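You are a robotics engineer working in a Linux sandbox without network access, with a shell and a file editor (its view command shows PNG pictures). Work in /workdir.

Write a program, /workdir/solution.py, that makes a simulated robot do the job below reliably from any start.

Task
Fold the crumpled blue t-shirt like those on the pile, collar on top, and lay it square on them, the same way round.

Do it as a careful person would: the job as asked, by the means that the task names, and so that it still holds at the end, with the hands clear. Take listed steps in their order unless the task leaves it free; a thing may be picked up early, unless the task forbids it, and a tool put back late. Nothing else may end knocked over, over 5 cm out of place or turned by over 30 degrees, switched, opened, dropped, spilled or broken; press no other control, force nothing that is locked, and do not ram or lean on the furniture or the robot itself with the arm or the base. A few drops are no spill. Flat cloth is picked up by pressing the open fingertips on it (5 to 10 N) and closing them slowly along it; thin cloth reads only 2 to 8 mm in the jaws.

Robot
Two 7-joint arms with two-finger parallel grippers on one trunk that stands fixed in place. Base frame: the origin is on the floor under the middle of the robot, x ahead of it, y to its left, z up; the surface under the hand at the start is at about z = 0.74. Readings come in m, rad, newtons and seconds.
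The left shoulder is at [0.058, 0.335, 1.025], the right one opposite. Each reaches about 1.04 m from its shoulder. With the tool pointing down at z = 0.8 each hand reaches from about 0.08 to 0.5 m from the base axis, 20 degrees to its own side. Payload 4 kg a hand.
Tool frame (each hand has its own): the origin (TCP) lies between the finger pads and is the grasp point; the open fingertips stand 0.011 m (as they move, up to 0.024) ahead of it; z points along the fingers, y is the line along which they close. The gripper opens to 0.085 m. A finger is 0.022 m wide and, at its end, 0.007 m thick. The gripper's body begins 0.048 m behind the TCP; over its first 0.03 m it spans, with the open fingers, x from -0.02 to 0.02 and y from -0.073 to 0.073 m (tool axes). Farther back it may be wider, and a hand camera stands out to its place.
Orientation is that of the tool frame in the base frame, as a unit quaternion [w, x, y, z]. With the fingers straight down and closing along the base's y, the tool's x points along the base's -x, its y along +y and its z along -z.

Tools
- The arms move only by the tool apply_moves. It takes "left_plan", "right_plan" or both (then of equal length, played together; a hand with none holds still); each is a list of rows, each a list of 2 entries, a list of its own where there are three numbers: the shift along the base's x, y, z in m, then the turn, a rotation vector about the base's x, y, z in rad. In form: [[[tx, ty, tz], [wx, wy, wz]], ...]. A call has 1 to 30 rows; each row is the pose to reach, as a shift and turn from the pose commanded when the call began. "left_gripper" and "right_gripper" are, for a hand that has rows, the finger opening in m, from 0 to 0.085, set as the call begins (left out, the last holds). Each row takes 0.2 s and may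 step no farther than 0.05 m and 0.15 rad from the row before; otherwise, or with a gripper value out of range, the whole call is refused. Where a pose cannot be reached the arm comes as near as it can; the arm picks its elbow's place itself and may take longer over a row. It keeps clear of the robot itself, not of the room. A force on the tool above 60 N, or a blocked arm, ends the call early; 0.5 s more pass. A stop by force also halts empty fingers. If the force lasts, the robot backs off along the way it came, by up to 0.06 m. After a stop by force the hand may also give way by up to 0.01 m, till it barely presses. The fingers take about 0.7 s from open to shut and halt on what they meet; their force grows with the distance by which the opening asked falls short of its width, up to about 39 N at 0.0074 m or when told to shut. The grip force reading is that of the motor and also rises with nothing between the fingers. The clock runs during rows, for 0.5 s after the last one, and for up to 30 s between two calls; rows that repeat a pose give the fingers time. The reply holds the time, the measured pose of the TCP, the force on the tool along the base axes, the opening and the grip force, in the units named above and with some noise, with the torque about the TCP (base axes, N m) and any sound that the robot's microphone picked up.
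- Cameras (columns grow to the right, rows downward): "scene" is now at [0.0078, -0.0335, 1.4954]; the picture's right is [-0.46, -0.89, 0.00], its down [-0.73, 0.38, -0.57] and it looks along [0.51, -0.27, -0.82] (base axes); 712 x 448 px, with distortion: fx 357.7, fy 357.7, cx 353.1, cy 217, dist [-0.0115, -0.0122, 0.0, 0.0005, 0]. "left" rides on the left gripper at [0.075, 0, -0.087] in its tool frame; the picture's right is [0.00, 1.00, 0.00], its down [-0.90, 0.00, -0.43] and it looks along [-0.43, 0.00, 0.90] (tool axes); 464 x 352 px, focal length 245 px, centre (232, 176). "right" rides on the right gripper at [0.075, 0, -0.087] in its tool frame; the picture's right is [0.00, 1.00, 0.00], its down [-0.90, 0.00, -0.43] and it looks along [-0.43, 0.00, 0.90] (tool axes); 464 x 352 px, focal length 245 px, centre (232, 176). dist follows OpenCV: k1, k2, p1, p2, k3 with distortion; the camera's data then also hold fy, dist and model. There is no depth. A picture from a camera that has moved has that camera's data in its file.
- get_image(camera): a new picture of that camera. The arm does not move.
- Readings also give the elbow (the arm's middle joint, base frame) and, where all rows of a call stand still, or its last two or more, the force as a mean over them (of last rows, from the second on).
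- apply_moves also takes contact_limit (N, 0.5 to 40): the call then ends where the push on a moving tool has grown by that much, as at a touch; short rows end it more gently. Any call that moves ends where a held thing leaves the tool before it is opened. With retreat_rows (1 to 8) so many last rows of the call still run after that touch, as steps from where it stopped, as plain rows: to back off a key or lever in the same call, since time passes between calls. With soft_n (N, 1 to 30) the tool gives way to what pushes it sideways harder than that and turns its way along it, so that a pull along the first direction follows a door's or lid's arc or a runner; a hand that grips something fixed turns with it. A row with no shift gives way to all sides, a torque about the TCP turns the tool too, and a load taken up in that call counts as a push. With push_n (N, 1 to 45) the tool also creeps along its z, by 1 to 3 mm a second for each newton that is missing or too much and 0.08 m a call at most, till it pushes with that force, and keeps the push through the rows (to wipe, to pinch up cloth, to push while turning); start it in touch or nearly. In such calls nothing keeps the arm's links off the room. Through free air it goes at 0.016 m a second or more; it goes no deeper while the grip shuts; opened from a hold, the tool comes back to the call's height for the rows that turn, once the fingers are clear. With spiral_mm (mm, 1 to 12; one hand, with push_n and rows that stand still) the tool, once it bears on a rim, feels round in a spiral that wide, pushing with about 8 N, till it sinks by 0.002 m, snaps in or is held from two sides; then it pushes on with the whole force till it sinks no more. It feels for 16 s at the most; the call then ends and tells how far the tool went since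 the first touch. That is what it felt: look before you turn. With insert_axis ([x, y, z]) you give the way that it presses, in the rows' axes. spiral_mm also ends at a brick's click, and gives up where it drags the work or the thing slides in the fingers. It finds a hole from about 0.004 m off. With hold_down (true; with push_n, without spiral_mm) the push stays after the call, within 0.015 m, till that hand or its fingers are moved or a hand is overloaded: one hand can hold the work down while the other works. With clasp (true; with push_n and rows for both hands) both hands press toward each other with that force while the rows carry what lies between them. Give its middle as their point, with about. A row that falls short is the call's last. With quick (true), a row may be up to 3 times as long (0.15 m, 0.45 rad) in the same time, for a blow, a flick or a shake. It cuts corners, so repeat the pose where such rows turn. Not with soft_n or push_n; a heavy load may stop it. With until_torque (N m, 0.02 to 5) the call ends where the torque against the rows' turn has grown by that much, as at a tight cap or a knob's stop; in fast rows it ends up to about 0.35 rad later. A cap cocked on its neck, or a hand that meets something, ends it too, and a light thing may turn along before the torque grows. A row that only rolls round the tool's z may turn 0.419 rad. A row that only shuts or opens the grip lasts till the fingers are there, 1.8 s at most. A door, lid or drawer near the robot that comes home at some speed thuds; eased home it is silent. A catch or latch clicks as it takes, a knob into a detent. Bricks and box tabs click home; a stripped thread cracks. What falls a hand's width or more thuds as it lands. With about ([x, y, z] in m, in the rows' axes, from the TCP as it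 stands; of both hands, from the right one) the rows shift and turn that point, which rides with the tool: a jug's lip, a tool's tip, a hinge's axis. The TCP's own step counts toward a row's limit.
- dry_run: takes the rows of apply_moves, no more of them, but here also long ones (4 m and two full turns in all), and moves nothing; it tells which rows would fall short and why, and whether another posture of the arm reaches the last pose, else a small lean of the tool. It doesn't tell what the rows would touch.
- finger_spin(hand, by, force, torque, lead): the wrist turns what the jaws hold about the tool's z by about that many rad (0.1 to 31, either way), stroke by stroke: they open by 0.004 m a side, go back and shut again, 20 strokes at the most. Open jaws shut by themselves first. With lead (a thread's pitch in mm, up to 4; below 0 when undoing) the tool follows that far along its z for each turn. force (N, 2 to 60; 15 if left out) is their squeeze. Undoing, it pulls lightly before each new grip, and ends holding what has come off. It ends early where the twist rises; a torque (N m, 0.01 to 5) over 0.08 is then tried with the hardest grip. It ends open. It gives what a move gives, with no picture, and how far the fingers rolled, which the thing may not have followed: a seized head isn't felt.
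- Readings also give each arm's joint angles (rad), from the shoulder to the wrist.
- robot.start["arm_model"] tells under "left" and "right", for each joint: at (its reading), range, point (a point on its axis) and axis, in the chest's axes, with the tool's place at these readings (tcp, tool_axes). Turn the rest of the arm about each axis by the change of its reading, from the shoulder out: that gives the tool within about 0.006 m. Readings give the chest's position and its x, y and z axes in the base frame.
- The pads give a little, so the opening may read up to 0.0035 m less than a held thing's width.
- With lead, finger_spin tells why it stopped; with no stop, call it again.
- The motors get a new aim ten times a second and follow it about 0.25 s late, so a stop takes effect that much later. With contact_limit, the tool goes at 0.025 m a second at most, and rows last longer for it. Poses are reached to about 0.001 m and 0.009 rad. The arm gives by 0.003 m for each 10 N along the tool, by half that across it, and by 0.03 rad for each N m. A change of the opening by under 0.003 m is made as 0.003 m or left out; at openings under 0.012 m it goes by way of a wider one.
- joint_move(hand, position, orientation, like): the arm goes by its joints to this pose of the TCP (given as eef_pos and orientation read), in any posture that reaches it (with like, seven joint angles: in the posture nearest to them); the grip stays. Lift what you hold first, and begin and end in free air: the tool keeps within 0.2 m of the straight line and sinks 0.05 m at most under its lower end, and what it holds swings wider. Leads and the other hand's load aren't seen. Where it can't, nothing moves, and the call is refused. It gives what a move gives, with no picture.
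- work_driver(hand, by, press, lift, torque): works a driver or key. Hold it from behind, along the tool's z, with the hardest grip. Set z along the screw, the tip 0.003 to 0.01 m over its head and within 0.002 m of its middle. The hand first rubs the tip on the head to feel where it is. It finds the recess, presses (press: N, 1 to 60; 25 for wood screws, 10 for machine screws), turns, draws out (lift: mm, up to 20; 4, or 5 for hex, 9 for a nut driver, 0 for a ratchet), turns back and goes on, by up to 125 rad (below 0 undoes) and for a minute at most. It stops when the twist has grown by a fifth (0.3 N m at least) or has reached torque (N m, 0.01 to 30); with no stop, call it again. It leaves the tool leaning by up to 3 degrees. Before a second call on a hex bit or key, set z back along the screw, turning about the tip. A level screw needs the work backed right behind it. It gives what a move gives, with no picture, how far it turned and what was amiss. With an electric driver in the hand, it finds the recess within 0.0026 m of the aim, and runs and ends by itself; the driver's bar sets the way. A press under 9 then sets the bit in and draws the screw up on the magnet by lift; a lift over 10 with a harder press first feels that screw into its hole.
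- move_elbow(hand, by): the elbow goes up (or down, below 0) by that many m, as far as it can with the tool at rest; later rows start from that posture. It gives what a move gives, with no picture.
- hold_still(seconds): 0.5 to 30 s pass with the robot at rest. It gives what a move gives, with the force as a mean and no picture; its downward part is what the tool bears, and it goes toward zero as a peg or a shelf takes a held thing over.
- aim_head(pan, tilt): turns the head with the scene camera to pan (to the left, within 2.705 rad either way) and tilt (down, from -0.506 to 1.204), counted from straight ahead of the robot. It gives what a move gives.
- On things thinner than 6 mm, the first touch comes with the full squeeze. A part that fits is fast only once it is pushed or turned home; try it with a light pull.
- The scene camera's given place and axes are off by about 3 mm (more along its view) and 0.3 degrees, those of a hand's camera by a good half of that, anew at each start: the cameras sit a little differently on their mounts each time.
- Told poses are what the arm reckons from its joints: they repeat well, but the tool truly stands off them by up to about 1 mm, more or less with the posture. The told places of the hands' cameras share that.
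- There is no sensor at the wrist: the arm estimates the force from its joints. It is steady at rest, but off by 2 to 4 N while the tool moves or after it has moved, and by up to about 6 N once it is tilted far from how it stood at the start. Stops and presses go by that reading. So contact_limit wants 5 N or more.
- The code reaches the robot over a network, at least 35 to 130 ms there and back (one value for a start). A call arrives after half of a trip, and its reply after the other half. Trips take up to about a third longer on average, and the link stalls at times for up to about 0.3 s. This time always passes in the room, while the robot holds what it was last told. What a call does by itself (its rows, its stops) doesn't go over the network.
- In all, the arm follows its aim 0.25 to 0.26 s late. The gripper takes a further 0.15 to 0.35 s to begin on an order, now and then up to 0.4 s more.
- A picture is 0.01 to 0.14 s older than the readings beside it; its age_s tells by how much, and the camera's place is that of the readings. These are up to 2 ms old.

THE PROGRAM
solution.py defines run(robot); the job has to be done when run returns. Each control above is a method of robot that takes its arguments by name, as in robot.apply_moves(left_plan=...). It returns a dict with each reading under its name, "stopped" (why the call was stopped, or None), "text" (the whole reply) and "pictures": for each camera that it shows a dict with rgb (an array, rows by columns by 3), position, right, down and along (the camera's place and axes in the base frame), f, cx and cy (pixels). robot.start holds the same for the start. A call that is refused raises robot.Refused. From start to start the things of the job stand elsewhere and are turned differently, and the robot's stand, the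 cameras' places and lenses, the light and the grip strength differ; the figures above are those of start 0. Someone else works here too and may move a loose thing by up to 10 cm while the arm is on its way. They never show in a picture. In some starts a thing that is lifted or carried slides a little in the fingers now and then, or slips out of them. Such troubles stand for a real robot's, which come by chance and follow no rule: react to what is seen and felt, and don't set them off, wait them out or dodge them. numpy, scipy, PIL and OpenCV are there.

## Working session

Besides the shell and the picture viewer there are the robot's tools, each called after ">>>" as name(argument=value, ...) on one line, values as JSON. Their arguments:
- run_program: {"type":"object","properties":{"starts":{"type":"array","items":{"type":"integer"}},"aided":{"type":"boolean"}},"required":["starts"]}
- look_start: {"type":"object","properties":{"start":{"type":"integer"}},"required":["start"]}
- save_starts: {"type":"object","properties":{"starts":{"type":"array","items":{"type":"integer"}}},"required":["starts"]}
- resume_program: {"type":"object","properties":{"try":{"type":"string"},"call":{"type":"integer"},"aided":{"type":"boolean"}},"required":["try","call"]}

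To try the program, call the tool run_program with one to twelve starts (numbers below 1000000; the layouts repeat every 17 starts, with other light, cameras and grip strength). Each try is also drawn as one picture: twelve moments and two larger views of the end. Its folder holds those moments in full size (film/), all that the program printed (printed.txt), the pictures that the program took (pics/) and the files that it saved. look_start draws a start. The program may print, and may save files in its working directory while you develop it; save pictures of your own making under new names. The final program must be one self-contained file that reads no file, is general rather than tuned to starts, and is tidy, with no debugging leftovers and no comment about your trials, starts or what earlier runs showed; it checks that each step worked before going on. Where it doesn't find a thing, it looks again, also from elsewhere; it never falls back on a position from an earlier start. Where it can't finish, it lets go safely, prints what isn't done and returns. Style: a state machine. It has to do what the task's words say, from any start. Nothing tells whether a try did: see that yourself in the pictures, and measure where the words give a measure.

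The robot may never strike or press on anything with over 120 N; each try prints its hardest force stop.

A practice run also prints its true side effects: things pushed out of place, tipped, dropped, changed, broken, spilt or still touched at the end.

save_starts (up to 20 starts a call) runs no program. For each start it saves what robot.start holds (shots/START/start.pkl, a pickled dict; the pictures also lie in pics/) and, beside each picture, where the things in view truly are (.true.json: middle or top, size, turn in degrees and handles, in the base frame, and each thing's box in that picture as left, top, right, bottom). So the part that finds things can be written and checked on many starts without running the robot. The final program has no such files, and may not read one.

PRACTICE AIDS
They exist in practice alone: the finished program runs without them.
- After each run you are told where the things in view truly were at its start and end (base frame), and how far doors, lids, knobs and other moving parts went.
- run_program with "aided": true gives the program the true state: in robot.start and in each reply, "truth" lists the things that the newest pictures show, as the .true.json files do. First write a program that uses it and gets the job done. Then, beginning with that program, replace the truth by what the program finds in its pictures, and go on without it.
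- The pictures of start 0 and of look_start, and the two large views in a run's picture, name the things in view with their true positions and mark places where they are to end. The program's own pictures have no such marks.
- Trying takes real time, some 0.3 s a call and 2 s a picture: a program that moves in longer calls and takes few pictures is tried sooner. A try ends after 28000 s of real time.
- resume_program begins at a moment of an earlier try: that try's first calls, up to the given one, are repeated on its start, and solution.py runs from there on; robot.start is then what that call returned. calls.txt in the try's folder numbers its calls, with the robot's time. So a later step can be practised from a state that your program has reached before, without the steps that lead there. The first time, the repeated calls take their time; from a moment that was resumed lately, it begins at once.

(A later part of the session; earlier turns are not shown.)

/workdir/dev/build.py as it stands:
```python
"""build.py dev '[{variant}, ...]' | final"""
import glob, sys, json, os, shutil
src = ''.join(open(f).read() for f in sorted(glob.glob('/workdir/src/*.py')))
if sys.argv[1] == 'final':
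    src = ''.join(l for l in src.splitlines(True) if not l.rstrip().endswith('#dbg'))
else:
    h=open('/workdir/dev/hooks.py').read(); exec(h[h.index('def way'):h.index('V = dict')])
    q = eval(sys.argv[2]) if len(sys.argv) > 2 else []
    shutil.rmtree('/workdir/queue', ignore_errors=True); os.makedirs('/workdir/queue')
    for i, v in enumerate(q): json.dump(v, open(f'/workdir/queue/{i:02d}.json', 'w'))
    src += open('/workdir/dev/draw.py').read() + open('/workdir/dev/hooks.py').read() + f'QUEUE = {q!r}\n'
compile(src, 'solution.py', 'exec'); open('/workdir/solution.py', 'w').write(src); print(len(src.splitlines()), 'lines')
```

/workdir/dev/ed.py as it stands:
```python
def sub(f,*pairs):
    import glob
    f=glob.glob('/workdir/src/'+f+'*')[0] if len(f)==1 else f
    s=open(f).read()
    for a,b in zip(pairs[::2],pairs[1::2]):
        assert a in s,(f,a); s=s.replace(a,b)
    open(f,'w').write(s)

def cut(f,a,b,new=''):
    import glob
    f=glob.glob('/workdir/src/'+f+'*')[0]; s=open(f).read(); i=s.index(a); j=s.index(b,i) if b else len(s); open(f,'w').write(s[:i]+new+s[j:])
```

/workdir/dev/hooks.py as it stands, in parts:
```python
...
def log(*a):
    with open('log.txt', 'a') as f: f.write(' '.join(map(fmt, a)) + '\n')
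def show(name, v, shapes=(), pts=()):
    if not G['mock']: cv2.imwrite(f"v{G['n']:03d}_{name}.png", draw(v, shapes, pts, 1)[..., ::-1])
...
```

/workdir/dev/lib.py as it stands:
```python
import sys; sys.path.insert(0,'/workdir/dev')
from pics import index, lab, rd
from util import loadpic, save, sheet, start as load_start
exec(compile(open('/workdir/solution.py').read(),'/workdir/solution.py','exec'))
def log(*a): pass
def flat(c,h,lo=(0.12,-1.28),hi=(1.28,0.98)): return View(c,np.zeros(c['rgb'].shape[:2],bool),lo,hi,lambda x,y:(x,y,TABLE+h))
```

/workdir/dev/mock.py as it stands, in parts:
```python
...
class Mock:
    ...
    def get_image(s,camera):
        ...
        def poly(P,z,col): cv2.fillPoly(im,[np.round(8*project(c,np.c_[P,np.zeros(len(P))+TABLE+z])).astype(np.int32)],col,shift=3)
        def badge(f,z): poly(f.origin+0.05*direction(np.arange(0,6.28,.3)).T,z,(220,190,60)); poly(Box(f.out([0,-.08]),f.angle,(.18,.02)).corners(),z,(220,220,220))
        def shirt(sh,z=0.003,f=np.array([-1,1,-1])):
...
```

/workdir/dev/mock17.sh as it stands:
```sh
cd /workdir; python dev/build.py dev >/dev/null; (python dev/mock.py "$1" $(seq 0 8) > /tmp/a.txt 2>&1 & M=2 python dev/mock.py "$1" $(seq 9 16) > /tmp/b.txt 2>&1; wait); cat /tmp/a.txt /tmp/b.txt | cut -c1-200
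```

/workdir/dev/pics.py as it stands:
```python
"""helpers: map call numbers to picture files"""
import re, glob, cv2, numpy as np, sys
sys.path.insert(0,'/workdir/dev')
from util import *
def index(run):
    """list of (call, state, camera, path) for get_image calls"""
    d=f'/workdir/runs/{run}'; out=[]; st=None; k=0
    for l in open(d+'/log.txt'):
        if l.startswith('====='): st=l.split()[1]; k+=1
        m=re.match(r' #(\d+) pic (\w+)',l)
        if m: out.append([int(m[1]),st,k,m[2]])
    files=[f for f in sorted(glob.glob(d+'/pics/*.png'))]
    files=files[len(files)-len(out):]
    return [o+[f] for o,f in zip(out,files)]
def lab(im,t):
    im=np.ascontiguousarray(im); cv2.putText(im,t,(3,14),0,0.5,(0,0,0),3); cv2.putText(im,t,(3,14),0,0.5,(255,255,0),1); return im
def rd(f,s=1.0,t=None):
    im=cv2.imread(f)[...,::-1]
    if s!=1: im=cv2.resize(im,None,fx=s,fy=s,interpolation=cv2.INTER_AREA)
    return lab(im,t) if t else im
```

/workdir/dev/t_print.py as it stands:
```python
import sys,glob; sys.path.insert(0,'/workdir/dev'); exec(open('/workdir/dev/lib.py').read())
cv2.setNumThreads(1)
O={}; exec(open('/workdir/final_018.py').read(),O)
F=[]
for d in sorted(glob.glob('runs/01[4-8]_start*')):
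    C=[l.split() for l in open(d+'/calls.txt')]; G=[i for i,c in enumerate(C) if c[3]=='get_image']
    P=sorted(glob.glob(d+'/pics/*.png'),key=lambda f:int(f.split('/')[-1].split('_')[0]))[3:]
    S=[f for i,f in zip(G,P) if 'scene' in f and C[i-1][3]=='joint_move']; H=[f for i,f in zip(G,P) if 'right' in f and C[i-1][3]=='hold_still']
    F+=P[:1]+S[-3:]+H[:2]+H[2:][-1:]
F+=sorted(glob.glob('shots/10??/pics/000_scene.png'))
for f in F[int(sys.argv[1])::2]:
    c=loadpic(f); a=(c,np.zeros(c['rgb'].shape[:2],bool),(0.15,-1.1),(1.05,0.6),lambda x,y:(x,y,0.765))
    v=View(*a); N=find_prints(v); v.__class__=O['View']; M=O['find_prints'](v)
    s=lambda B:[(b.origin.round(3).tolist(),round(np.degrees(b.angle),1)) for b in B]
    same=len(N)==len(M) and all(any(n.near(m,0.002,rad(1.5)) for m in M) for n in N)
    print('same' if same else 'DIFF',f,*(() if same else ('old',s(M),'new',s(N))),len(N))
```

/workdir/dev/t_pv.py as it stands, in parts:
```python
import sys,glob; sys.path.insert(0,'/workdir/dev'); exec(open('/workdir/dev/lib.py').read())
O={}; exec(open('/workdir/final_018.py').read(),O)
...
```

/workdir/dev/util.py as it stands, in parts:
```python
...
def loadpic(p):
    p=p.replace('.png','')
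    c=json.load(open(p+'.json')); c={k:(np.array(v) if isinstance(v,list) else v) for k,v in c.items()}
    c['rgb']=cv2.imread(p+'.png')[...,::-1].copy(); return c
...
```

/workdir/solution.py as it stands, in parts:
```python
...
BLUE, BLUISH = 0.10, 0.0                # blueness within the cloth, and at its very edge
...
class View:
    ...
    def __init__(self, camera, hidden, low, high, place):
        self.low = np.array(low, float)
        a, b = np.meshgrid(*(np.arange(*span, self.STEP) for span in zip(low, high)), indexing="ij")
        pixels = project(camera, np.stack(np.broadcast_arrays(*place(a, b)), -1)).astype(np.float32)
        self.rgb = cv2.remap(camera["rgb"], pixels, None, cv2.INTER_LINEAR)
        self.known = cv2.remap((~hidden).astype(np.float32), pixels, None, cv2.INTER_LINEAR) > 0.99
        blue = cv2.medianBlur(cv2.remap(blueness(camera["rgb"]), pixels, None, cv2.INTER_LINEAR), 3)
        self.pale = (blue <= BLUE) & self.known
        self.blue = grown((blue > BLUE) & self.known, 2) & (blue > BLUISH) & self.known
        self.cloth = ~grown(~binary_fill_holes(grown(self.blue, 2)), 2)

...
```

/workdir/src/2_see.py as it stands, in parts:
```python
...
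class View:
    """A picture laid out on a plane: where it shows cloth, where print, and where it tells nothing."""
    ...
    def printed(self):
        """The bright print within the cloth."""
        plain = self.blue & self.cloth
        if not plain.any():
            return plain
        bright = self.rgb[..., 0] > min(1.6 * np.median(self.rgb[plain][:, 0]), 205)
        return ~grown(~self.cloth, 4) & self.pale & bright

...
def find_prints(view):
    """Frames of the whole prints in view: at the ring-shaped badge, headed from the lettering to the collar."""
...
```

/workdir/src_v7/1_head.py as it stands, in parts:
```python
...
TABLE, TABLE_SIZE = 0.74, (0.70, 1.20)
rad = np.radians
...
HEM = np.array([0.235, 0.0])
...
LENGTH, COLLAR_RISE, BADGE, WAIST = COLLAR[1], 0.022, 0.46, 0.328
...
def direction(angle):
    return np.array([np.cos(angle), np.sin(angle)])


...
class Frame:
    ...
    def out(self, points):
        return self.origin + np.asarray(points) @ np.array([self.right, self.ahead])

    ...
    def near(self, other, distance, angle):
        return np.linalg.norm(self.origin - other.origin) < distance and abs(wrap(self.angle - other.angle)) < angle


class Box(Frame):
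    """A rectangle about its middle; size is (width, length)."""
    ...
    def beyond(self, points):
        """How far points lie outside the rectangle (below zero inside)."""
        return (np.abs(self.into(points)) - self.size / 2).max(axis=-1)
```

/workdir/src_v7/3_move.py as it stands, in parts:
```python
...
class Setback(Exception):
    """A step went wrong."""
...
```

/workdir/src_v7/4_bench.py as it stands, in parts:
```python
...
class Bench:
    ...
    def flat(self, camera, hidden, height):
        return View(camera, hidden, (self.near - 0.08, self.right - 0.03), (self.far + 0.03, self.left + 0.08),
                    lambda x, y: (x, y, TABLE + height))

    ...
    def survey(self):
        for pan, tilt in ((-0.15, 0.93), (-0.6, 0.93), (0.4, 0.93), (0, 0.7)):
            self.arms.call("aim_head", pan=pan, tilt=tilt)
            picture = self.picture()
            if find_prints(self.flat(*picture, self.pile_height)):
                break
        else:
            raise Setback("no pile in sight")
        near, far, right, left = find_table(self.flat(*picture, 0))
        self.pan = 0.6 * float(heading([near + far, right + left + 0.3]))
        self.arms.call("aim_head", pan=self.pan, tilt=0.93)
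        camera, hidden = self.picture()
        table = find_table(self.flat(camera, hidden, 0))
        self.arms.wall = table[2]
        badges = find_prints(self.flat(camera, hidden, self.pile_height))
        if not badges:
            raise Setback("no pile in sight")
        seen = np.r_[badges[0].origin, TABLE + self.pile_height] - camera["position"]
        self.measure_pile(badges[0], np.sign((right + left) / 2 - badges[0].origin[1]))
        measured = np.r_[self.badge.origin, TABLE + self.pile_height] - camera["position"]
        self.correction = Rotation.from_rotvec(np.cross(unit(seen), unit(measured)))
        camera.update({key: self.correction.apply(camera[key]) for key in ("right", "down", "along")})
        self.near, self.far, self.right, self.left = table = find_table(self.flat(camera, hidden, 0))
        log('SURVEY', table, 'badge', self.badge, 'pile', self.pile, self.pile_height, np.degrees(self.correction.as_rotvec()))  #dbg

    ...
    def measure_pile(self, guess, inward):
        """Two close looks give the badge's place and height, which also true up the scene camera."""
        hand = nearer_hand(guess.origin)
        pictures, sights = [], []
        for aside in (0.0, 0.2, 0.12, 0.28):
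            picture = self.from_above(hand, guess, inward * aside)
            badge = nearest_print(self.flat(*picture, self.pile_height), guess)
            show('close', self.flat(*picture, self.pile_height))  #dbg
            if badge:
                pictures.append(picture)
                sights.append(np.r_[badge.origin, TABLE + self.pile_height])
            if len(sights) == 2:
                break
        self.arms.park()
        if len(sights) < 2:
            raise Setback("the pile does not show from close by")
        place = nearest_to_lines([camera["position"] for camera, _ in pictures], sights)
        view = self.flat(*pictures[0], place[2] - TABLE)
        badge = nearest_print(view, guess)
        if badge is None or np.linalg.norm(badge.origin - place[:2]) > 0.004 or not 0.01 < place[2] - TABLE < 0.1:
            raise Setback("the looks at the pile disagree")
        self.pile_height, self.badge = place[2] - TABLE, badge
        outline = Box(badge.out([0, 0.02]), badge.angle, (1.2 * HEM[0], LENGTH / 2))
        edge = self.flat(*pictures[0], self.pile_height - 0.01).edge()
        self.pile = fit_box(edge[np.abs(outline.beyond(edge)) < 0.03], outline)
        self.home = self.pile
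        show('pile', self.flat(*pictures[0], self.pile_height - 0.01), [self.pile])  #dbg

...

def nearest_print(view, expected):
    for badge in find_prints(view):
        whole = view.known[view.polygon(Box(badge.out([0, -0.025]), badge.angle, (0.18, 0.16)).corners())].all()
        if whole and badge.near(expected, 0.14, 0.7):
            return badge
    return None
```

```bash
cd /workdir && python - <<'E'
exec(open('dev/ed.py').read())
sub('4','''        badges = find_prints(self.flat(camera, hidden, self.pile_height))
        if not badges:
            raise Setback("no pile in sight")
        seen = np.r_[badges[0].origin, TABLE + self.pile_height] - camera["position"]
        self.measure_pile(badges[0], np.sign((right + left) / 2 - badges[0].origin[1]))
''','''        badge = print_on_pile(self.flat(camera, hidden, self.pile_height))
        if badge is None:
            raise Setback("no pile in sight")
        seen = np.r_[badge.origin, TABLE + self.pile_height] - camera["position"]
        self.measure_pile(badge, np.sign((right + left) / 2 - badge.origin[1]))
''','''        outline = Box(badge.out([0, 0.02]), badge.angle, (1.2 * HEM[0], LENGTH / 2))
''','''        outline = folded_outline(badge)
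''','''def nearest_print(view, expected):''','''def folded_outline(badge):
    return Box(badge.out([0, 0.02]), badge.angle, (1.2 * HEM[0], LENGTH / 2))


def print_on_pile(view):
    """The print round which the cloth is shaped most like a folded shirt, or None."""
    edge = view.edge()
    return max(find_prints(view), default=None,
               key=lambda badge: np.count_nonzero(np.abs(folded_outline(badge).beyond(edge)) < 0.025))


def nearest_print(view, expected):''')
s=open('dev/mock.py').read()
s=s.replace("z,(220,190,60)); poly(Box","z,(220,190,60)); poly(f.origin+0.02*direction(np.arange(0,6.28,.3)).T,z,blue); poly(Box")
open('dev/mock.py','w').write(s)
E
time bash dev/mock17.sh "dict(setbacks=3)"; python dev/build.py final; python dev/unused.py
```

```text
START 0 time 206 last return_pile take_lr
START 1 time 204 last return_pile take_lr
START 2 time 215 last return_pile take_lr fetch_r returnr
     survey HEAD 0.034 11 right
     fold_in_half ARMS<5cm 0.027 67 [0, 2]
     stack SILL<5cm 0.019 89 right
START 3 time 218 last return_pile returnr
     stack ARMS<5cm 0.01 82 [3, 2]
START 4 time 208 last return_pile
START 5 time 217 last return_pile surveyr fold_il
     fetch_pile WALL<5cm 0.016 71 [ 0.46 -1.02  0.84  0.02]
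START 6 time 208 last return_pile take_lr returnr
     stack SILL<5cm 0.016 84 right
START 7 time 209 last return_pile
START 8 time 211 last return_pile fold_il
START 9 time 214 last return_pile fold_il
START 10 time 212 last return_pile
START 11 time 211 last return_pile fold_il
START 12 time 205 last return_pile take_lr
START 13 time 215 last return_pile stackl returnr
START 14 time 209 last return_pile fold_il
START 15 time 212 last return_pile take_lr fetch_r returnr
     fetch_pile WALL<5cm 0.011 71 [ 0.66 -0.56  0.84  0.02]
     stack SILL<5cm 0.016 85 right
START 16 time 203 last return_pile
     lay_by_sleeves BACK 0.011 46 left
1329 lines
real	1m19.990s
user	2m24.212s
sys	0m5.294s
```

```bash
cd /workdir && sed 's/.*#dbg$//' src/7_stack.py | grep -v '^$' | cut -c1-160
```

```text
    # ------------------------------------------------------------ states: stacking
    def shortfall(self):
        """How far to the left the pile must come for both hands to reach past it, clear of the wall."""
        pile = self.bench.pile
        ends = pile.out([[OVERSHOOT, ahead * (pile.size[1] / 2 - BITE)] for ahead in (-1, 1)])
        x, y = ends[0] - self.arms.shoulder["left"][:2]
        return max(-y - np.sqrt((REACH - 0.05) ** 2 - x ** 2), self.bench.right + 0.09 - ends[:, 1].min())
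    def pile_shift(self):
        """As much of that as leaves the halved shirt room beside the pile."""
        room = self.bench.left - self.bench.pile.corners()[:, 1].max() - (LENGTH - WAIST) - 0.025
        shift = min(self.shortfall(), room)
        return shift if shift > 0.02 else 0.0
    def fetch_pile(self):
        self.slide_pile(self.bench.pile.origin + [0, self.pile_shift()])
        return self.take_crease
    def pushing(self, place, angle, lean):
        pose = self.arms.at("right", place, OPEN_TIP_AHEAD - TIP_AHEAD, angle + np.pi / 2, angle - np.pi / 2, lean)
        return self.arms.standing("right", shifted(pose, up=0.002), WIDE)
    def slide_pile(self, goal):
        """Push the pile sideways by its lowest shirt, with the open fingers."""
        arms, bench = self.arms, self.bench
        for tolerance in (0.018, 0.018, 0.03, 0.03):
            pile = bench.pile
            side = np.sign(goal[1] - pile.origin[1])
            if abs(goal[1] - pile.origin[1]) < tolerance:
                return
            angle, lean, gap = (pile.angle, rad(24), 0.025) if side > 0 else (bench.home.angle, rad(12), 0.008)
            outward = side * pile.right
            flank = (pile.size[0] / 2 + gap) * outward
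            first, last = self.pushing(pile.origin + flank, pile.angle, lean), self.pushing(goal + flank, angle, lean)
            clear = shifted(first, (0.042 - gap) * outward)
            above = shifted(clear, [0, 0.1] - 0.017 * outward, 0.17)
            arms.move({"right": [above, shifted(clear, up=0.09)]}, BRISK, WIDE)
            with suppress(Setback):
                arms.move({"right": [clear, first, last]}, 0.1)
            reached = arms.tips("right")[:2]
            bench.move_pile(Frame(bench.badge.origin + reached - first[:2], bench.badge.angle))
            clear = np.r_[reached + 0.025 * outward, last[HEIGHT:]]
            arms.move({"right": [clear, shifted(clear, up=0.1), shifted(clear, [0, 0.05], 0.15)]}, opening=WIDE)
            arms.park()
            bench.follow_pile(bench.picture())
        raise Setback("the pile does not slide")
    def over_pile(self, way, span, yaws):
        """Paths that keep the held crease along the pile; way lists how far right of its middle and how high."""
        arms, pile, paths = self.arms, self.bench.pile, {hand: [] for hand in HANDS}
        for aside, height in way:
            near = BITE + np.interp(height, [0.03, 0.2], [0.004, 0.014]) - pile.size[1] / 2
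            for hand, ahead in zip(HANDS, (near, near + span)):
                place = arms.within_reach(hand, pile.out([aside, ahead]))
                if hand == "left":
                    bearing, lean = pile.angle - rad(85), rad(35)
                else:
                    lean = rad(np.interp(aside, [0, 0.2], [0, 30]))
                    bearing = arms.outward(hand, place) - lean
                paths[hand].append(arms.at(hand, place, self.bench.pile_height + height, yaws[hand], bearing, lean))
        return paths
    def stack(self):
        """Hang the shirt from its crease, draw its lower side onto the pile and lay the rest back over it.
        The upper side, which hangs from the same crease, ends up beneath too.
        """
        arms, pile = self.arms, self.bench.pile
        (first, span), poses = self.held_line(), dict(arms.pose)
        turn = pile.angle - self.fold.angle
        yaws = {hand: pose[YAW] + turn for hand, pose in poses.items()}
        ready = self.over_pile([(-0.3, 0.47)], span, yaws)
        last = (ready["left"][0] + ready["right"][0]) / 2
        paths = {hand: [shifted(pose, up=0.04)] for hand, pose in poses.items()}
        for share, height in (0, 0.3), (0, 0.45), *((share, last[HEIGHT]) for share in (0.2, 0.4, 0.6, 0.8)):
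            line = Frame((1 - share) * (first.origin - [0.12, 0]) + share * last[:2], first.angle + share * turn)
            for hand, (end,) in ready.items():
                place = line.out([-SIDE[hand] * span / 2, 0])
                bearing = (1 - share) * arms.outward(hand, place) + share * end[BEARING]
                yaw = poses[hand][YAW] + share * turn
                paths[hand].append(arms.at(hand, place, height, yaw, bearing, share * end[LEAN]))
        arms.move({hand: paths[hand][:3] for hand in HANDS}, 0.3)
        arms.move({hand: paths[hand][3:] + ready[hand] for hand in HANDS}, steady=True)
        self.bench.follow_pile(self.bench.picture())
        short = np.clip(self.shortfall(), 0, 0.07)
        height = 0.25 + 0.5 * short
        arms.move(self.over_pile([(-0.28, 0.36), (-0.18, height + 0.01), (OVERSHOOT - short, height)], span, yaws))
        way = (0.17, 0.235), (0.087, 0.22), (-0.02, 0.135), (-0.087, 0.065), (0.006 - pile.size[0] / 2, PACKET_HEIGHT)
        back = self.over_pile(way, span, yaws)
        # The upright hand stops short: it strokes its end of the crease outward as it leaves.
        back["right"][-1] = shifted(back["right"][-1], 0.018 * pile.right)
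        arms.move(back)
        self.stacked = True
        self.leave_fold(-0.04 * pile.right, 0.035)
        return self.check_stack
    def check_stack(self):
        arms, bench, pile = self.arms, self.bench, self.bench.pile
        arms.park()
        picture = bench.from_above("right", pile)
        arms.park()
        badge = nearest_print(bench.flat(*picture, bench.pile_height + PACKET_HEIGHT), bench.badge)
        view = bench.flat(*picture, bench.pile_height + 0.7 * PACKET_HEIGHT).keep_largest()
        outline = pile.into(np.vstack([view.edge(), pile.corners()]))
        excess = np.r_[-outline.min(0), outline.max(0) - [0, COLLAR_RISE]] - np.tile(pile.size / 2, 2)
        if badge is None:
            self.flaw = "the shirt does not lie face up on the pile"
        elif not badge.near(Frame(bench.badge.out([0, 0.012]), pile.angle), 0.024, rad(6)):
            self.flaw = "the shirt does not lie square on the pile"
        elif excess.max() > 0.023:
            self.flaw = "the shirt sticks out from the pile"
        elif view.pleated(Box(pile.out([0, -0.038]), pile.angle, (0.23, 0.205))):
            self.flaw = "the shirt does not lie smooth"
        else:
            self.flaw = None
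        if self.flaw and arms.now["time_s"] < LAST_REFOLD:
            print(f"check_stack: {self.flaw}")
            return self.unstack
        bench.badge, bench.pile_height = badge or bench.badge, bench.pile_height + PACKET_HEIGHT
        return self.return_pile
    def return_pile(self):
        self.slide_pile(self.bench.home.origin)
        return None if self.stacked else self.pick_up
    # ------------------------------------------------------------ states: after a setback
    def unstack(self):
        """Feel over the pile for the loose shirt and take it off."""
        self.stacked, self.flaw = False, NOT_ON_PILE
        for place in self.bench.pile.out([[0, -0.04], [0, -0.12], [-0.09, -0.05], [0, 0.06]]):
            with suppress(LookAgain):
                self.pinch({"right": (place, self.arms.outward("right", place))}, None, self.bench.pile_height + 0.018)
                return self.put_down
            self.arms.rise(["right"], 0.1)
        self.holder = None
        raise Setback("no loose cloth on the pile")
    def put_down(self):
        """Lower what one hand holds onto the table's free part."""
        arms, (hand,) = self.arms, self.arms.holding
        place = np.array([self.bench.near + 0.22, min(np.mean(self.bench.free_span()), 0.25)])
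        if arms.tips(hand)[2] < 0.2:
            arms.rise([hand], 0.1)
        arms.move({hand: [arms.at(hand, spot, height, lean=rad(30)) for spot, height in
                          (((arms.tips(hand)[:2] + place) / 2, 0.45), (place, 0.5), (place, 0.1))]}, 0.3)
        self.clear_hands(HANDS)
        return self.return_pile
    def recover(self):
        """Go on with the cloth that a hand still holds, or else from where the shirt lies."""
        arms, bench = self.arms, self.bench
        if self.stacked or not arms.holding:
            self.clear_hands(HANDS)
            return self.check_stack if self.stacked else self.return_pile if bench.pile else self.survey
        self.keep_one_hand()
        return self.put_down if abs(bench.pile.origin[1] - bench.home.origin[1]) > 0.02 else self.raise_shirt
    def keep_one_hand(self):
        self.holder, self.regrasps = max(self.arms.holding, key=lambda hand: self.arms.joints(hand)[0][5, 2]), 0
        self.clear_hands([OTHER[self.holder]])
    def clear_hands(self, hands):
        arms = self.arms
        shut = [hand for hand in hands if arms.now[hand + "_width"] < RELEASE - 0.01]
        if shut:
            arms.grip(shut, 0.06)
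        low = [hand for hand in hands if arms.tips(hand)[2] < 0.15]
        if low:
            arms.rise(low, 0.1)
        arms.park(hands)
    def give_up(self):
        """Put down what is held, clear the hands and put the pile back."""
        with suppress(Setback, self.arms.robot.Refused):
            if self.arms.holding:
                self.keep_one_hand()
                self.put_down()
        with suppress(Setback, self.arms.robot.Refused):
            self.clear_hands(HANDS)
            if self.bench.pile:
                self.return_pile()
def run(robot):
    job = Job(robot)
    state, retry, setbacks = job.survey, False, 0
    while state and setbacks < 20 and job.arms.now["time_s"] < TIME_LIMIT:
        try:
            if retry:
                job.clear_hands(HANDS)
            state, retry = state(), False
        except (Setback, robot.Refused) as reason:
            print(f"{state.__name__}: {reason}")
            retry = state == job.return_pile or isinstance(reason, LookAgain) and state != job.spread
            state, setbacks = state if retry else job.recover, setbacks + 1
    if state:
        job.give_up()
    if job.flaw:
        print(f"Not done: {job.flaw}.")
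    if job.bench.pile and np.linalg.norm(job.bench.pile.origin - job.bench.home.origin) > 0.04:
        print("Not done: the pile is not back in its place.")
```

```bash
cd /workdir && grep -n "def check_half" -A34 src/6_fold.py | grep -v '#dbg' | cut -c1-160; grep -n "shows_print" -B12 -A12 src/5_unfold.py src/6_fold.py | grep -v '#dbg' | cut -c1-175
```

```text
src/5_unfold.py-142-        """Take hold of the top of a heap."""
src/5_unfold.py-143-        arms = self.arms
src/5_unfold.py-144-        arms.move({hand: [arms.at(hand, place, 0.18)]}, BRISK, WIDE)
src/5_unfold.py-145-        if seen.differs(self.bench.glance()):
src/5_unfold.py-146-            raise LookAgain("the shirt has moved")
src/5_unfold.py-147-        arms.move({hand: [arms.at(hand, place, 0.04)]})
src/5_unfold.py-148-        arms.grip([hand], 0)
src/5_unfold.py-149-        return not arms.lost()
src/5_unfold.py-150-
src/5_unfold.py-151-    def open_sleeve(self, view, angles, face_up=None):
src/5_unfold.py-152-        """For a sleeve that lies flat: the hand that holds it when the print faces the robot, and where to pinch."""
src/5_unfold.py-153-        shirt, edge = find_shirt(view, angles), view.edge()
src/5_unfold.py:154:        face_up = view.shows_print() if face_up is None else face_up
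src/5_unfold.py-156-        side = min((1, -1), key=lambda side: shirt.out(TIP * [side, 1])[0])
src/5_unfold.py-157-        tip = shirt.out(TIP * [side, 1])
src/5_unfold.py-158-        corner = find_corner(view, tip, side * shirt.right)
src/5_unfold.py-159-        if not self.on_table(corner) or shirt.agreement(edge) < 0.5 or np.linalg.norm(corner - tip) > 0.04:
src/5_unfold.py-160-            return None
src/5_unfold.py-161-        return HANDS[int((side > 0) == face_up)], (corner - side * 0.035 * shirt.right, heading(shirt.right))
src/5_unfold.py-162-
src/5_unfold.py-163-    def on_table(self, place):
src/5_unfold.py-164-        bench = self.bench
src/5_unfold.py-165-        return (place is not None and bench.near - 0.015 < place[0] < min(bench.far - 0.08, 0.9)
src/5_unfold.py-166-                and bench.right < place[1] < bench.left + 0.005)
--
src/5_unfold.py-239-            arms.park()
src/5_unfold.py-240-            return self.pick_up
src/5_unfold.py-241-        self.let_go([hem_hand])
src/5_unfold.py-242-        again = self.laid_sleeve(x - 0.1)
src/5_unfold.py-243-        if again and np.linalg.norm(again[1][0] - sleeve[1][0]) < 0.15:
src/5_unfold.py-244-            sleeve = again
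src/5_unfold.py-245-        self.pinch({hem_hand: sleeve[1]}, None)
src/5_unfold.py-246-        self.span = min(0.65, span - 0.04)
src/5_unfold.py-247-        return self.lay_by_sleeves
src/5_unfold.py-248-
src/5_unfold.py-249-    def laid_sleeve(self, nearer_than):
src/5_unfold.py-250-        view = self.bench.look()
src/5_unfold.py:251:        face_up = view.shows_print()
src/5_unfold.py-252-        view.leave_out(Frame([nearer_than, 0], 0))
src/5_unfold.py-253-        return self.open_sleeve(view, rad(np.r_[110:170:6, -110:-170:-6]), face_up)
src/5_unfold.py-254-
src/5_unfold.py-255-    def apart(self, hand, span, x, height):
src/5_unfold.py-256-        """One of two hands that hold the shirt stretched across the table's free part."""
src/5_unfold.py-257-        return self.arms.at(hand, np.array([x, np.mean(self.bench.free_span()) + SIDE[hand] * span / 2]), height)
src/5_unfold.py-258-
src/5_unfold.py-259-    def lay_by_sleeves(self):
src/5_unfold.py-260-        """Hung by both sleeves and drawn forward, the shirt lays its hem flat."""
src/5_unfold.py-261-        arms, span, x = self.arms, self.span, max(0.82, self.bench.near + 0.515)
src/5_unfold.py-262-        lift = {}
src/5_unfold.py-263-        for hand in HANDS:
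```

```bash
cd /workdir && cat > dev/t_light.py <<'E'
import sys,glob,collections; sys.path.insert(0,'/workdir/dev'); exec(open('/workdir/dev/lib.py').read())
cv2.setNumThreads(1)
F=[]
for d in sorted(glob.glob('runs/01[78]_start*')):
    C=[l.split() for l in open(d+'/calls.txt')]; G=[i for i,c in enumerate(C) if c[3]=='get_image']
    P=sorted(glob.glob(d+'/pics/*.png'),key=lambda f:int(f.split('/')[-1].split('_')[0]))[3:]
    S=[f for i,f in zip(G,P) if 'scene' in f and C[i-1][3]=='joint_move']; H=[f for i,f in zip(G,P) if 'right' in f and C[i-1][3]=='hold_still']
    F+=S[-3:-1]+H[:1]
T={'x1.2':(1.2,1.2,1.2),'x0.65':(.65,.65,.65),'warm':(1.06,1,.94),'cold':(.94,1,1.06)}
bad=collections.defaultdict(list)
for f in F[int(sys.argv[1])::2]:
    c=loadpic(f)
    def go(g):
        d=dict(c); d['rgb']=np.clip(c['rgb']*np.array(g),0,255).astype(np.uint8)
        return find_prints(View(d,np.zeros(c['rgb'].shape[:2],bool),(0.15,-1.1),(1.05,0.6),lambda x,y:(x,y,0.765)))
    M=go((1,1,1))
    for k,g in T.items():
        N=go(g)
        if not all(any(n.near(m,0.004,rad(3)) for n in N) for m in M): bad[k].append(f[5:].replace('/pics','')[:-4])
print(len(F)//2,dict(bad))
E
(python dev/t_light.py 0 & python dev/t_light.py 1; wait)
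```

```text
36 {}
36 {'cold': ['017_start71/011_right']}
```

```bash
cd /workdir && grep -v '#dbg$' src/6_fold.py | grep -v '^$' | cut -c1-160; python - <<'E'
import sys; sys.path.insert(0,'/workdir/dev'); exec(open('/workdir/dev/lib.py').read())
c=loadpic('runs/017_start71/pics/011_right.png'); c['rgb']=np.clip(c['rgb']*np.array((.94,1,1.06)),0,255).astype(np.uint8)
v=View(c,np.zeros(c['rgb'].shape[:2],bool),(0.15,-1.1),(1.05,0.0),lambda x,y:(x,y,0.765))
print([(b.origin,b.angle) for b in find_prints(v)])
g=lambda k:np.dstack([k.astype(np.uint8)*255]*3)
cv2.imwrite('/tmp/s.png',np.hstack([v.rgb,g(v.blue),g(v.printed())])[...,::-1])
E
```

```text
    # ------------------------------------------------------------ states: folding
    def take_waist(self):
        """Pinch both sides where the shirt is to fold in half."""
        view = self.bench.look()
        view.leave_out(Frame([view.edge()[:, 0].min() + 0.44, 0], 0))
        shirt, edge, spots = find_shirt(view, rad(np.arange(-32, 33, 8))), view.edge(), {}
        corners = {hand: find_corner(view, shirt.out(HEM * [-SIDE[hand], 1]), -SIDE[hand] * shirt.right - shirt.ahead)
                   for hand in HANDS}
        if not all(map(self.on_table, corners.values())):
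            raise Setback("the hem does not lie on the table")
        if abs(np.linalg.norm(corners["left"] - corners["right"]) - 2 * HEM[0]) > 0.06:
            raise Setback("the hem does not lie open")
        for hand, corner in corners.items():
            side = edge[np.abs(np.linalg.norm(edge - corner, axis=1) - WAIST) < 0.006]
            side = side[np.abs((side - corner) @ shirt.right) < 0.06]
            if not len(side):
                raise Setback("a side does not lie open")
            spots[hand] = side.mean(0) + SIDE[hand] * BITE * shirt.right, shirt.angle - SIDE[hand] * rad(72)
        self.pinch(spots, view, opening=0.045)
        return self.fold_in_half
    def held_line(self):
        """The frame midway between the hands that has the right hand to its right, and their distance."""
        left, right = (self.arms.tips(hand)[:2] for hand in HANDS)
        return Frame((left + right) / 2, heading(left - right) - np.pi / 2), np.linalg.norm(left - right)
    def fold_in_half(self):
        """Lift the shirt by its waist and lay it across the table, hem half beneath and collar toward the pile."""
        arms, bench = self.arms, self.bench
        (first, span), poses = self.held_line(), dict(arms.pose)
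        span, half = max(span + 0.005, 2 * (HEM[0] - BITE) - 0.02), LENGTH - WAIST
        beside_pile = bench.pile.corners()[:, 1].max() + self.pile_shift() + half + 0.012
        self.fold = fold = Frame([min(0.575, bench.near + 0.32), max(0.155, beside_pile)], -np.pi / 2)
        def both(way):
            paths = {hand: [] for hand in HANDS}
            for place, angle, height in way:
                for hand in HANDS:
                    spot = Frame(place, angle).out([-SIDE[hand] * span / 2, 0])
                    yaw = poses[hand][YAW] + angle - first.angle
                    lean = rad(np.interp(height, [0.2, 0.4], [45, 0])) * (hand == "right" and angle == fold.angle)
                    bearing = min(arms.outward(hand, spot), yaw + np.pi / 2) if lean else None
                    paths[hand].append(arms.standing(hand, arms.at(hand, spot, height, yaw, bearing, lean), RELEASE))
            return paths
        top = half + bench.pile_height + 0.02
        lifted = {hand: [shifted(pose, up=0.04)] for hand, pose in poses.items()}
        turn = both([(first.origin - [0.03, 0], first.angle, 0.3)]
                    + [(first.origin + share * (fold.out([0, half + 0.03]) - first.origin),
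                        first.angle + share * (fold.angle - first.angle), top) for share in np.linspace(0.1, 1, 5)])
        arms.move({hand: lifted[hand] + turn[hand] for hand in HANDS}, 0.3, steady=True)
        way = [(half + 0.02, half - 0.045)] + [(0.012 + rest - draped(rest, 0.06)[0], 0.004 + draped(rest, 0.06)[1])
                                               for rest in np.linspace(half - 0.1, 0, 5)]
        arms.move(both([(fold.out([0, ahead]), fold.angle, height) for ahead, height in way]))
        self.leave_fold(-0.03 * fold.ahead, RELEASE)
        arms.park()
        self.pinches = 0
        return self.fetch_pile
    def take_crease(self):
        """Pinch all layers at both ends of the line where the far side is to fold."""
        view = self.bench.look(0.006)
        badge = nearest_print(view, Frame(self.fold.out([0, BADGE - WAIST]), self.fold.angle))
        if badge is None:
            raise Setback("the halved shirt does not lie face up")
        shirt, edge = Shirt(badge.out([0, -BADGE]), badge.angle), view.edge()
        across, up = shirt.into(edge).T
        along_fold = (np.abs(across) < 0.17) & (np.abs(up - WAIST) < 0.05)
        along_collar = (np.abs(across) < 0.13) & (up > BADGE)
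        if min(along_fold.sum(), along_collar.sum()) < 10:
            raise Setback("the shirt is not folded at its waist")
        slope, waist = np.polyfit(across[along_fold], up[along_fold], 1)
        self.fold = fold = Frame(shirt.out([0, waist]), shirt.angle + np.arctan(slope))
        short = shirt.depth(edge[along_collar])
        length = LENGTH - np.median(short) - waist
        if abs(length - COLLAR_RISE - self.bench.pile.size[1]) > 0.022 or abs(slope) > 0.1:
            raise Setback("the waist fold is out of place")
        if np.percentile(np.abs(short), 90) > 0.03:
            raise Setback("the shoulders do not lie flat")
        crease = -self.bench.pile.size[0] / 2 - 0.004
        spots = {"left": fold.out([crease, BITE]), "right": fold.out([crease, WAIST - 0.053])}
        self.pinch({hand: (spot, fold.angle, False) for hand, spot in spots.items()}, view, 0.004, 0.055)
        self.pinches += 1
        if self.arms.now["right_width"] < TWO_LAYERS and self.pinches < 3:
            raise LookAgain("the fingers caught the upper layer only")
        return self.stack
[]
```

View /tmp/s.png

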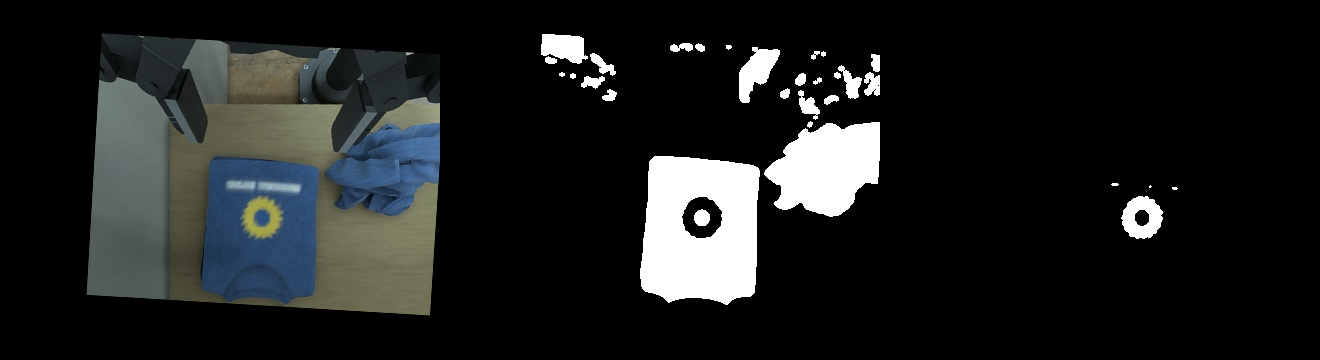

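```bash
cd /workdir && cp solution.py /tmp/prev.py && python - <<'E'
exec(open('dev/ed.py').read())
sub('2','''        self.pale = (blue <= BLUE) & self.known
''','''        self.pale = (blue <= np.maximum(BLUE, 0.55 * cv2.blur(np.maximum(blue, 0), (31, 31)))) & self.known
''')
E
python dev/build.py final; sed -i 's#/workdir/final_018.py#/tmp/prev.py#; s#v.__class__=O\[.View.\]; M#v=O["View"](*a); M#' dev/t_print.py; (python dev/t_print.py 0 > /tmp/a0.txt & python dev/t_print.py 1 > /tmp/a1.txt; wait); cat /tmp/a0.txt /tmp/a1.txt | grep -c same;  cat /tmp/a0.txt /tmp/a1.txt | grep DIFF | cut -c1-220; (python dev/t_light.py 0 & python dev/t_light.py 1; wait)
```

```text
1329 lines
413
36 {}
36 {}
```

```bash
cd /workdir && python dev/build.py dev >/dev/null && python dev/mock.py "dict(setbacks=3)" 3 10 | cut -c1-150; python dev/build.py final; python dev/unused.py; cp solution.py final_019.py; rm -rf src_v8; cp -r src src_v8; grep -c "dbg\|log(\|show(" solution.py; grep -n "dbg\|log(\|show(" solution.py
```

```text
START 3 time 218 last return_pile returnr
     stack ARMS<5cm 0.01 82 [3, 2]
START 10 time 212 last return_pile
1329 lines
2
195:        light = np.log(cv2.GaussianBlur(self.rgb.astype(np.float32).sum(2), (0, 0), 0.8) + 10)
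203:    light = np.log(cv2.GaussianBlur(view.rgb.astype(np.float32), (0, 0), 1.2) + 10)
```

>>> run_program(starts=[105,106,107,108,109,110,111,112,113,114,115,116])

```text
start 105: the program ran to its end; ended at 245 s after 110 calls; force stops 0; side effects: none; picture: runs/020_start105/film.png
truly, at the start (base frame, m): blue work t-shirt middle [0.56, -0.129, 0.782], its own corners (two of the hem, then the upper outer ends) [[0.512, -0.197, 0.741], [0.596, -0.146, 0.799], [0.553, -0.255, 0.741], [0.525, -0.127, 0.741]], the middle of its top edge [0.598, -0.206, 0.742], 14% lying open; folded blue t-shirt middle [0.731, -0.449, 0.769], turned -93.0 degrees; folded blue t-shirt middle [0.736, -0.461, 0.749], turned -96.0 degrees
truly, at the end (base frame, m): blue work t-shirt middle [0.709, -0.457, 0.789], its own corners (two of the hem, then the upper outer ends) [[0.85, -0.4, 0.781], [0.824, -0.498, 0.781], [0.778, -0.42, 0.78], [0.767, -0.479, 0.795]], the middle of its top edge [0.898, -0.453, 0.781], 31% lying open

start 106: the program ran to its end; ended at 400 s after 268 calls; force stops 0; side effects: none; picture: runs/020_start106/film.png
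truly, at the start (base frame, m): blue work t-shirt middle [0.536, -0.217, 0.782], its own corners (two of the hem, then the upper outer ends) [[0.472, -0.269, 0.741], [0.566, -0.243, 0.799], [0.496, -0.335, 0.741], [0.503, -0.205, 0.741]], the middle of its top edge [0.552, -0.301, 0.742], 14% lying open; folded blue t-shirt middle [0.616, -0.595, 0.769], turned -84.0 degrees; folded blue t-shirt middle [0.621, -0.597, 0.749], turned -87.0 degrees
truly, at the end (base frame, m): blue work t-shirt middle [0.807, 0.002, 0.755], its own corners (two of the hem, then the upper outer ends) [[0.851, 0.313, 0.742], [0.551, -0.016, 0.742], [0.86, -0.353, 0.747], [0.835, 0.26, 0.79]], the middle of its top edge [0.744, -0.066, 0.746], 39% lying open
pick_up: the fingers caught no cloth
pick_up: the fingers caught no cloth
pick_up: the fingers caught no cloth
pick_up: the fingers caught no cloth
pick_up: the fingers caught no cloth
pick_up: the fingers caught no cloth
pick_up: the fingers caught no cloth
pick_up: the fingers caught no cloth
pick_up: the fingers caught no cloth
pick_up: the fingers caught no cloth
pick_up: the fingers caught no cloth
pick_up: the fingers caught no cloth
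pick_up: the fingers caught no cloth
pick_up: the fingers caught no cloth
pick_up: the fingers caught no cloth
pick_up: the fingers caught no cloth
pick_up: the fingers caught no cloth
pick_up: the fingers caught no cloth
pick_up: the fingers caught no cloth
pick_up: the fingers caught no cloth
Not done: the shirt is not folded and laid on the pile.

start 107: the program ran to its end; ended at 457 s after 196 calls; force stops 0; side effects: none; picture: runs/020_start107/film.png
truly, at the start (base frame, m): blue work t-shirt middle [0.458, -0.447, 0.782], its own corners (two of the hem, then the upper outer ends) [[0.375, -0.456, 0.741], [0.469, -0.485, 0.799], [0.359, -0.525, 0.741], [0.436, -0.419, 0.741]], the middle of its top edge [0.425, -0.526, 0.742], 14% lying open
truly, at the end (base frame, m): blue work t-shirt middle [0.479, -0.853, 0.79], its own corners (two of the hem, then the upper outer ends) [[0.622, -0.801, 0.781], [0.626, -0.878, 0.78], [0.522, -0.78, 0.78], [0.529, -0.863, 0.792]], the middle of its top edge [0.661, -0.862, 0.781], 29% lying open
take_crease: the halved shirt does not lie face up

start 108: the program ran to its end; ended at 466 s after 228 calls; force stops 0; side effects: none; picture: runs/020_start108/film.png
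truly, at the start (base frame, m): blue work t-shirt middle [0.393, 0.118, 0.782], its own corners (two of the hem, then the upper outer ends) [[0.314, 0.094, 0.741], [0.41, 0.082, 0.799], [0.31, 0.024, 0.741], [0.367, 0.141, 0.741]], the middle of its top edge [0.375, 0.034, 0.742], 14% lying open; folded blue t-shirt middle [0.495, -0.314, 0.769], turned -91.0 degrees; folded blue t-shirt middle [0.5, -0.324, 0.749], turned -93.0 degrees
truly, at the end (base frame, m): blue work t-shirt middle [0.484, -0.308, 0.789], its own corners (two of the hem, then the upper outer ends) [[0.624, -0.27, 0.781], [0.622, -0.362, 0.781], [0.557, -0.259, 0.78], [0.54, -0.362, 0.789]], the middle of its top edge [0.667, -0.309, 0.781], 29% lying open
check_stack: the shirt does not lie smooth

start 109: the program ran to its end; ended at 710 s after 334 calls; force stops 0; side effects: none; picture: runs/020_start109/film.png
truly, at the start (base frame, m): blue work t-shirt middle [0.561, -0.313, 0.782], its own corners (two of the hem, then the upper outer ends) [[0.494, -0.362, 0.741], [0.589, -0.34, 0.799], [0.514, -0.43, 0.741], [0.528, -0.299, 0.741]], the middle of its top edge [0.572, -0.398, 0.742], 14% lying open; folded blue t-shirt middle [0.606, -0.66, 0.769], turned -91.0 degrees; folded blue t-shirt middle [0.612, -0.67, 0.749], turned -94.0 degrees
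truly, at the end (base frame, m): blue work t-shirt middle [0.576, -0.671, 0.791], its own corners (two of the hem, then the upper outer ends) [[0.73, -0.619, 0.781], [0.694, -0.691, 0.781], [0.631, -0.607, 0.78], [0.642, -0.68, 0.8]], the middle of its top edge [0.759, -0.687, 0.781], 29% lying open
check_stack: the shirt does not lie smooth
raise_shirt: stopped in row 18 (right hand): the held thing left the tool; the commanded pose is now the measured one

start 110: the program ran to its end; ended at 246 s after 112 calls; force stops 0; side effects: none; picture: runs/020_start110/film.png
truly, at the start (base frame, m): blue work t-shirt middle [0.493, -0.332, 0.782], its own corners (two of the hem, then the upper outer ends) [[0.416, -0.364, 0.741], [0.514, -0.366, 0.799], [0.421, -0.435, 0.741], [0.464, -0.312, 0.741]], the middle of its top edge [0.484, -0.418, 0.742], 14% lying open
truly, at the end (base frame, m): blue work t-shirt middle [0.537, -0.719, 0.791], its own corners (two of the hem, then the upper outer ends) [[0.673, -0.71, 0.781], [0.677, -0.767, 0.78], [0.592, -0.651, 0.78], [0.583, -0.72, 0.8]], the middle of its top edge [0.718, -0.764, 0.781], 29% lying open

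start 111: the program ran to its end; ended at 382 s after 171 calls; force stops 0; side effects: none; picture: runs/020_start111/film.png
truly, at the start (base frame, m): blue work t-shirt middle [0.372, -0.434, 0.782], its own corners (two of the hem, then the upper outer ends) [[0.307, -0.485, 0.741], [0.401, -0.461, 0.799], [0.33, -0.552, 0.741], [0.339, -0.422, 0.741]], the middle of its top edge [0.387, -0.519, 0.742], 14% lying open; folded blue t-shirt middle [0.514, -0.774, 0.769], turned -82.0 degrees
truly, at the end (base frame, m): blue work t-shirt middle [0.513, -0.779, 0.79], its own corners (two of the hem, then the upper outer ends) [[0.627, -0.745, 0.781], [0.654, -0.83, 0.782], [0.554, -0.724, 0.78], [0.603, -0.81, 0.784]], the middle of its top edge [0.707, -0.755, 0.781], 31% lying open

start 112: the program ran to its end; ended at 257 s after 119 calls; force stops 0; side effects: none; picture: runs/020_start112/film.png
truly, at the start (base frame, m): blue work t-shirt middle [0.584, -0.244, 0.782], its own corners (two of the hem, then the upper outer ends) [[0.518, -0.294, 0.741], [0.612, -0.271, 0.799], [0.539, -0.362, 0.741], [0.55, -0.231, 0.741]], the middle of its top edge [0.597, -0.329, 0.742], 14% lying open; folded blue t-shirt middle [0.637, -0.656, 0.769], turned -87.0 degrees; folded blue t-shirt middle [0.642, -0.661, 0.749], turned -90.0 degrees
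truly, at the end (base frame, m): blue work t-shirt middle [0.615, -0.66, 0.79], its own corners (two of the hem, then the upper outer ends) [[0.743, -0.614, 0.781], [0.735, -0.689, 0.783], [0.662, -0.593, 0.78], [0.679, -0.678, 0.796]], the middle of its top edge [0.802, -0.665, 0.781], 30% lying open

start 113: the program ran to its end; ended at 661 s after 314 calls; force stops 0; side effects: none; picture: runs/020_start113/film.png
truly, at the start (base frame, m): blue work t-shirt middle [0.425, -0.253, 0.782], its own corners (two of the hem, then the upper outer ends) [[0.358, -0.302, 0.741], [0.453, -0.28, 0.799], [0.378, -0.369, 0.741], [0.392, -0.239, 0.741]], the middle of its top edge [0.436, -0.338, 0.742], 14% lying open; folded blue t-shirt middle [0.571, -0.662, 0.769], turned -89.0 degrees; folded blue t-shirt middle [0.577, -0.669, 0.749], turned -91.0 degrees
truly, at the end (base frame, m): blue work t-shirt middle [0.565, -0.665, 0.789], its own corners (two of the hem, then the upper outer ends) [[0.7, -0.607, 0.781], [0.692, -0.697, 0.781], [0.617, -0.613, 0.78], [0.618, -0.688, 0.795]], the middle of its top edge [0.753, -0.672, 0.782], 30% lying open
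take_crease: the halved shirt does not lie face up
take_lowest: stopped in row 7 (left hand): the held thing left the tool; the commanded pose is now the measured one
take_lowest: stopped in row 10 (left hand): the held thing left the tool; the commanded pose is now the measured one

start 114: the program ran to its end; ended at 242 s after 122 calls; force stops 0; side effects: none; picture: runs/020_start114/film.png
truly, at the start (base frame, m): blue work t-shirt middle [0.407, -0.006, 0.782], its own corners (two of the hem, then the upper outer ends) [[0.33, -0.035, 0.741], [0.427, -0.04, 0.799], [0.331, -0.106, 0.741], [0.379, 0.016, 0.741]], the middle of its top edge [0.395, -0.091, 0.742], 14% lying open; folded blue t-shirt middle [0.569, -0.401, 0.769], turned -92.0 degrees; folded blue t-shirt middle [0.574, -0.412, 0.749], turned -94.0 degrees
truly, at the end (base frame, m): blue work t-shirt middle [0.539, -0.407, 0.79], its own corners (two of the hem, then the upper outer ends) [[0.687, -0.377, 0.781], [0.672, -0.442, 0.781], [0.583, -0.351, 0.78], [0.612, -0.448, 0.79]], the middle of its top edge [0.723, -0.411, 0.781], 28% lying open

start 115: the program ran to its end; ended at 238 s after 109 calls; force stops 0; side effects: none; picture: runs/020_start115/film.png
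truly, at the start (base frame, m): blue work t-shirt middle [0.551, -0.231, 0.782], its own corners (two of the hem, then the upper outer ends) [[0.478, -0.27, 0.741], [0.575, -0.262, 0.799], [0.488, -0.34, 0.741], [0.52, -0.213, 0.741]], the middle of its top edge [0.55, -0.317, 0.742], 14% lying open; folded blue t-shirt middle [0.663, -0.61, 0.769], turned -95.0 degrees; folded blue t-shirt middle [0.667, -0.625, 0.749], turned -97.0 degrees
truly, at the end (base frame, m): blue work t-shirt middle [0.64, -0.612, 0.79], its own corners (two of the hem, then the upper outer ends) [[0.794, -0.572, 0.781], [0.776, -0.656, 0.781], [0.684, -0.541, 0.78], [0.711, -0.656, 0.795]], the middle of its top edge [0.815, -0.645, 0.781], 28% lying open

start 116: the program ran to its end; ended at 379 s after 188 calls; force stops 0; side effects: none; picture: runs/020_start116/film.png
truly, at the start (base frame, m): blue work t-shirt middle [0.536, -0.19, 0.782], its own corners (two of the hem, then the upper outer ends) [[0.457, -0.216, 0.741], [0.554, -0.225, 0.799], [0.456, -0.287, 0.741], [0.509, -0.167, 0.741]], the middle of its top edge [0.52, -0.274, 0.742], 14% lying open; folded blue t-shirt middle [0.598, -0.564, 0.769], turned -97.0 degrees; folded blue t-shirt middle [0.602, -0.576, 0.749], turned -99.0 degrees
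truly, at the end (base frame, m): blue work t-shirt middle [0.577, -0.567, 0.791], its own corners (two of the hem, then the upper outer ends) [[0.714, -0.542, 0.781], [0.698, -0.606, 0.781], [0.648, -0.512, 0.78], [0.648, -0.594, 0.796]], the middle of its top edge [0.763, -0.598, 0.781], 29% lying open
```

```bash
cd /workdir; python dev/judge.py 020
```

```text
start105 left -157 -149 -147 | right  147  155  156 | near -172 -167 -164 | far 200 | width 303 len 368 | ext [-160.  156.] skew 0.8 -2.1Traceback (most recent call last):
  File "/workdir/dev/judge.py", line 16, in <module>
    L,Rr,N=prof(w,u,ys,np.min),prof(w,u,ys,np.max),prof(u,w,xs,np.min)
           ~~~~^^^^^^^^^^^^^^^
  File "/workdir/dev/judge.py", line 14, in prof
    def prof(a,b,rng,f): return np.array([f(b[abs(a-x)<0.004]) for x in rng])
                                          ~^^^^^^^^^^^^^^^^^^^
    return _wrapreduction(a, np.minimum, 'min', axis, None, out,
                          keepdims=keepdims, initial=initial, where=where)
    return ufunc.reduce(obj, axis, dtype, out, **passkwargs)
           ~~~~~~~~~~~~^^^^^^^^^^^^^^^^^^^^^^^^^^^^^^^^^^^^^
ValueError: zero-size array to reduction operation minimum which has no identity
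```

View /tmp/s.png

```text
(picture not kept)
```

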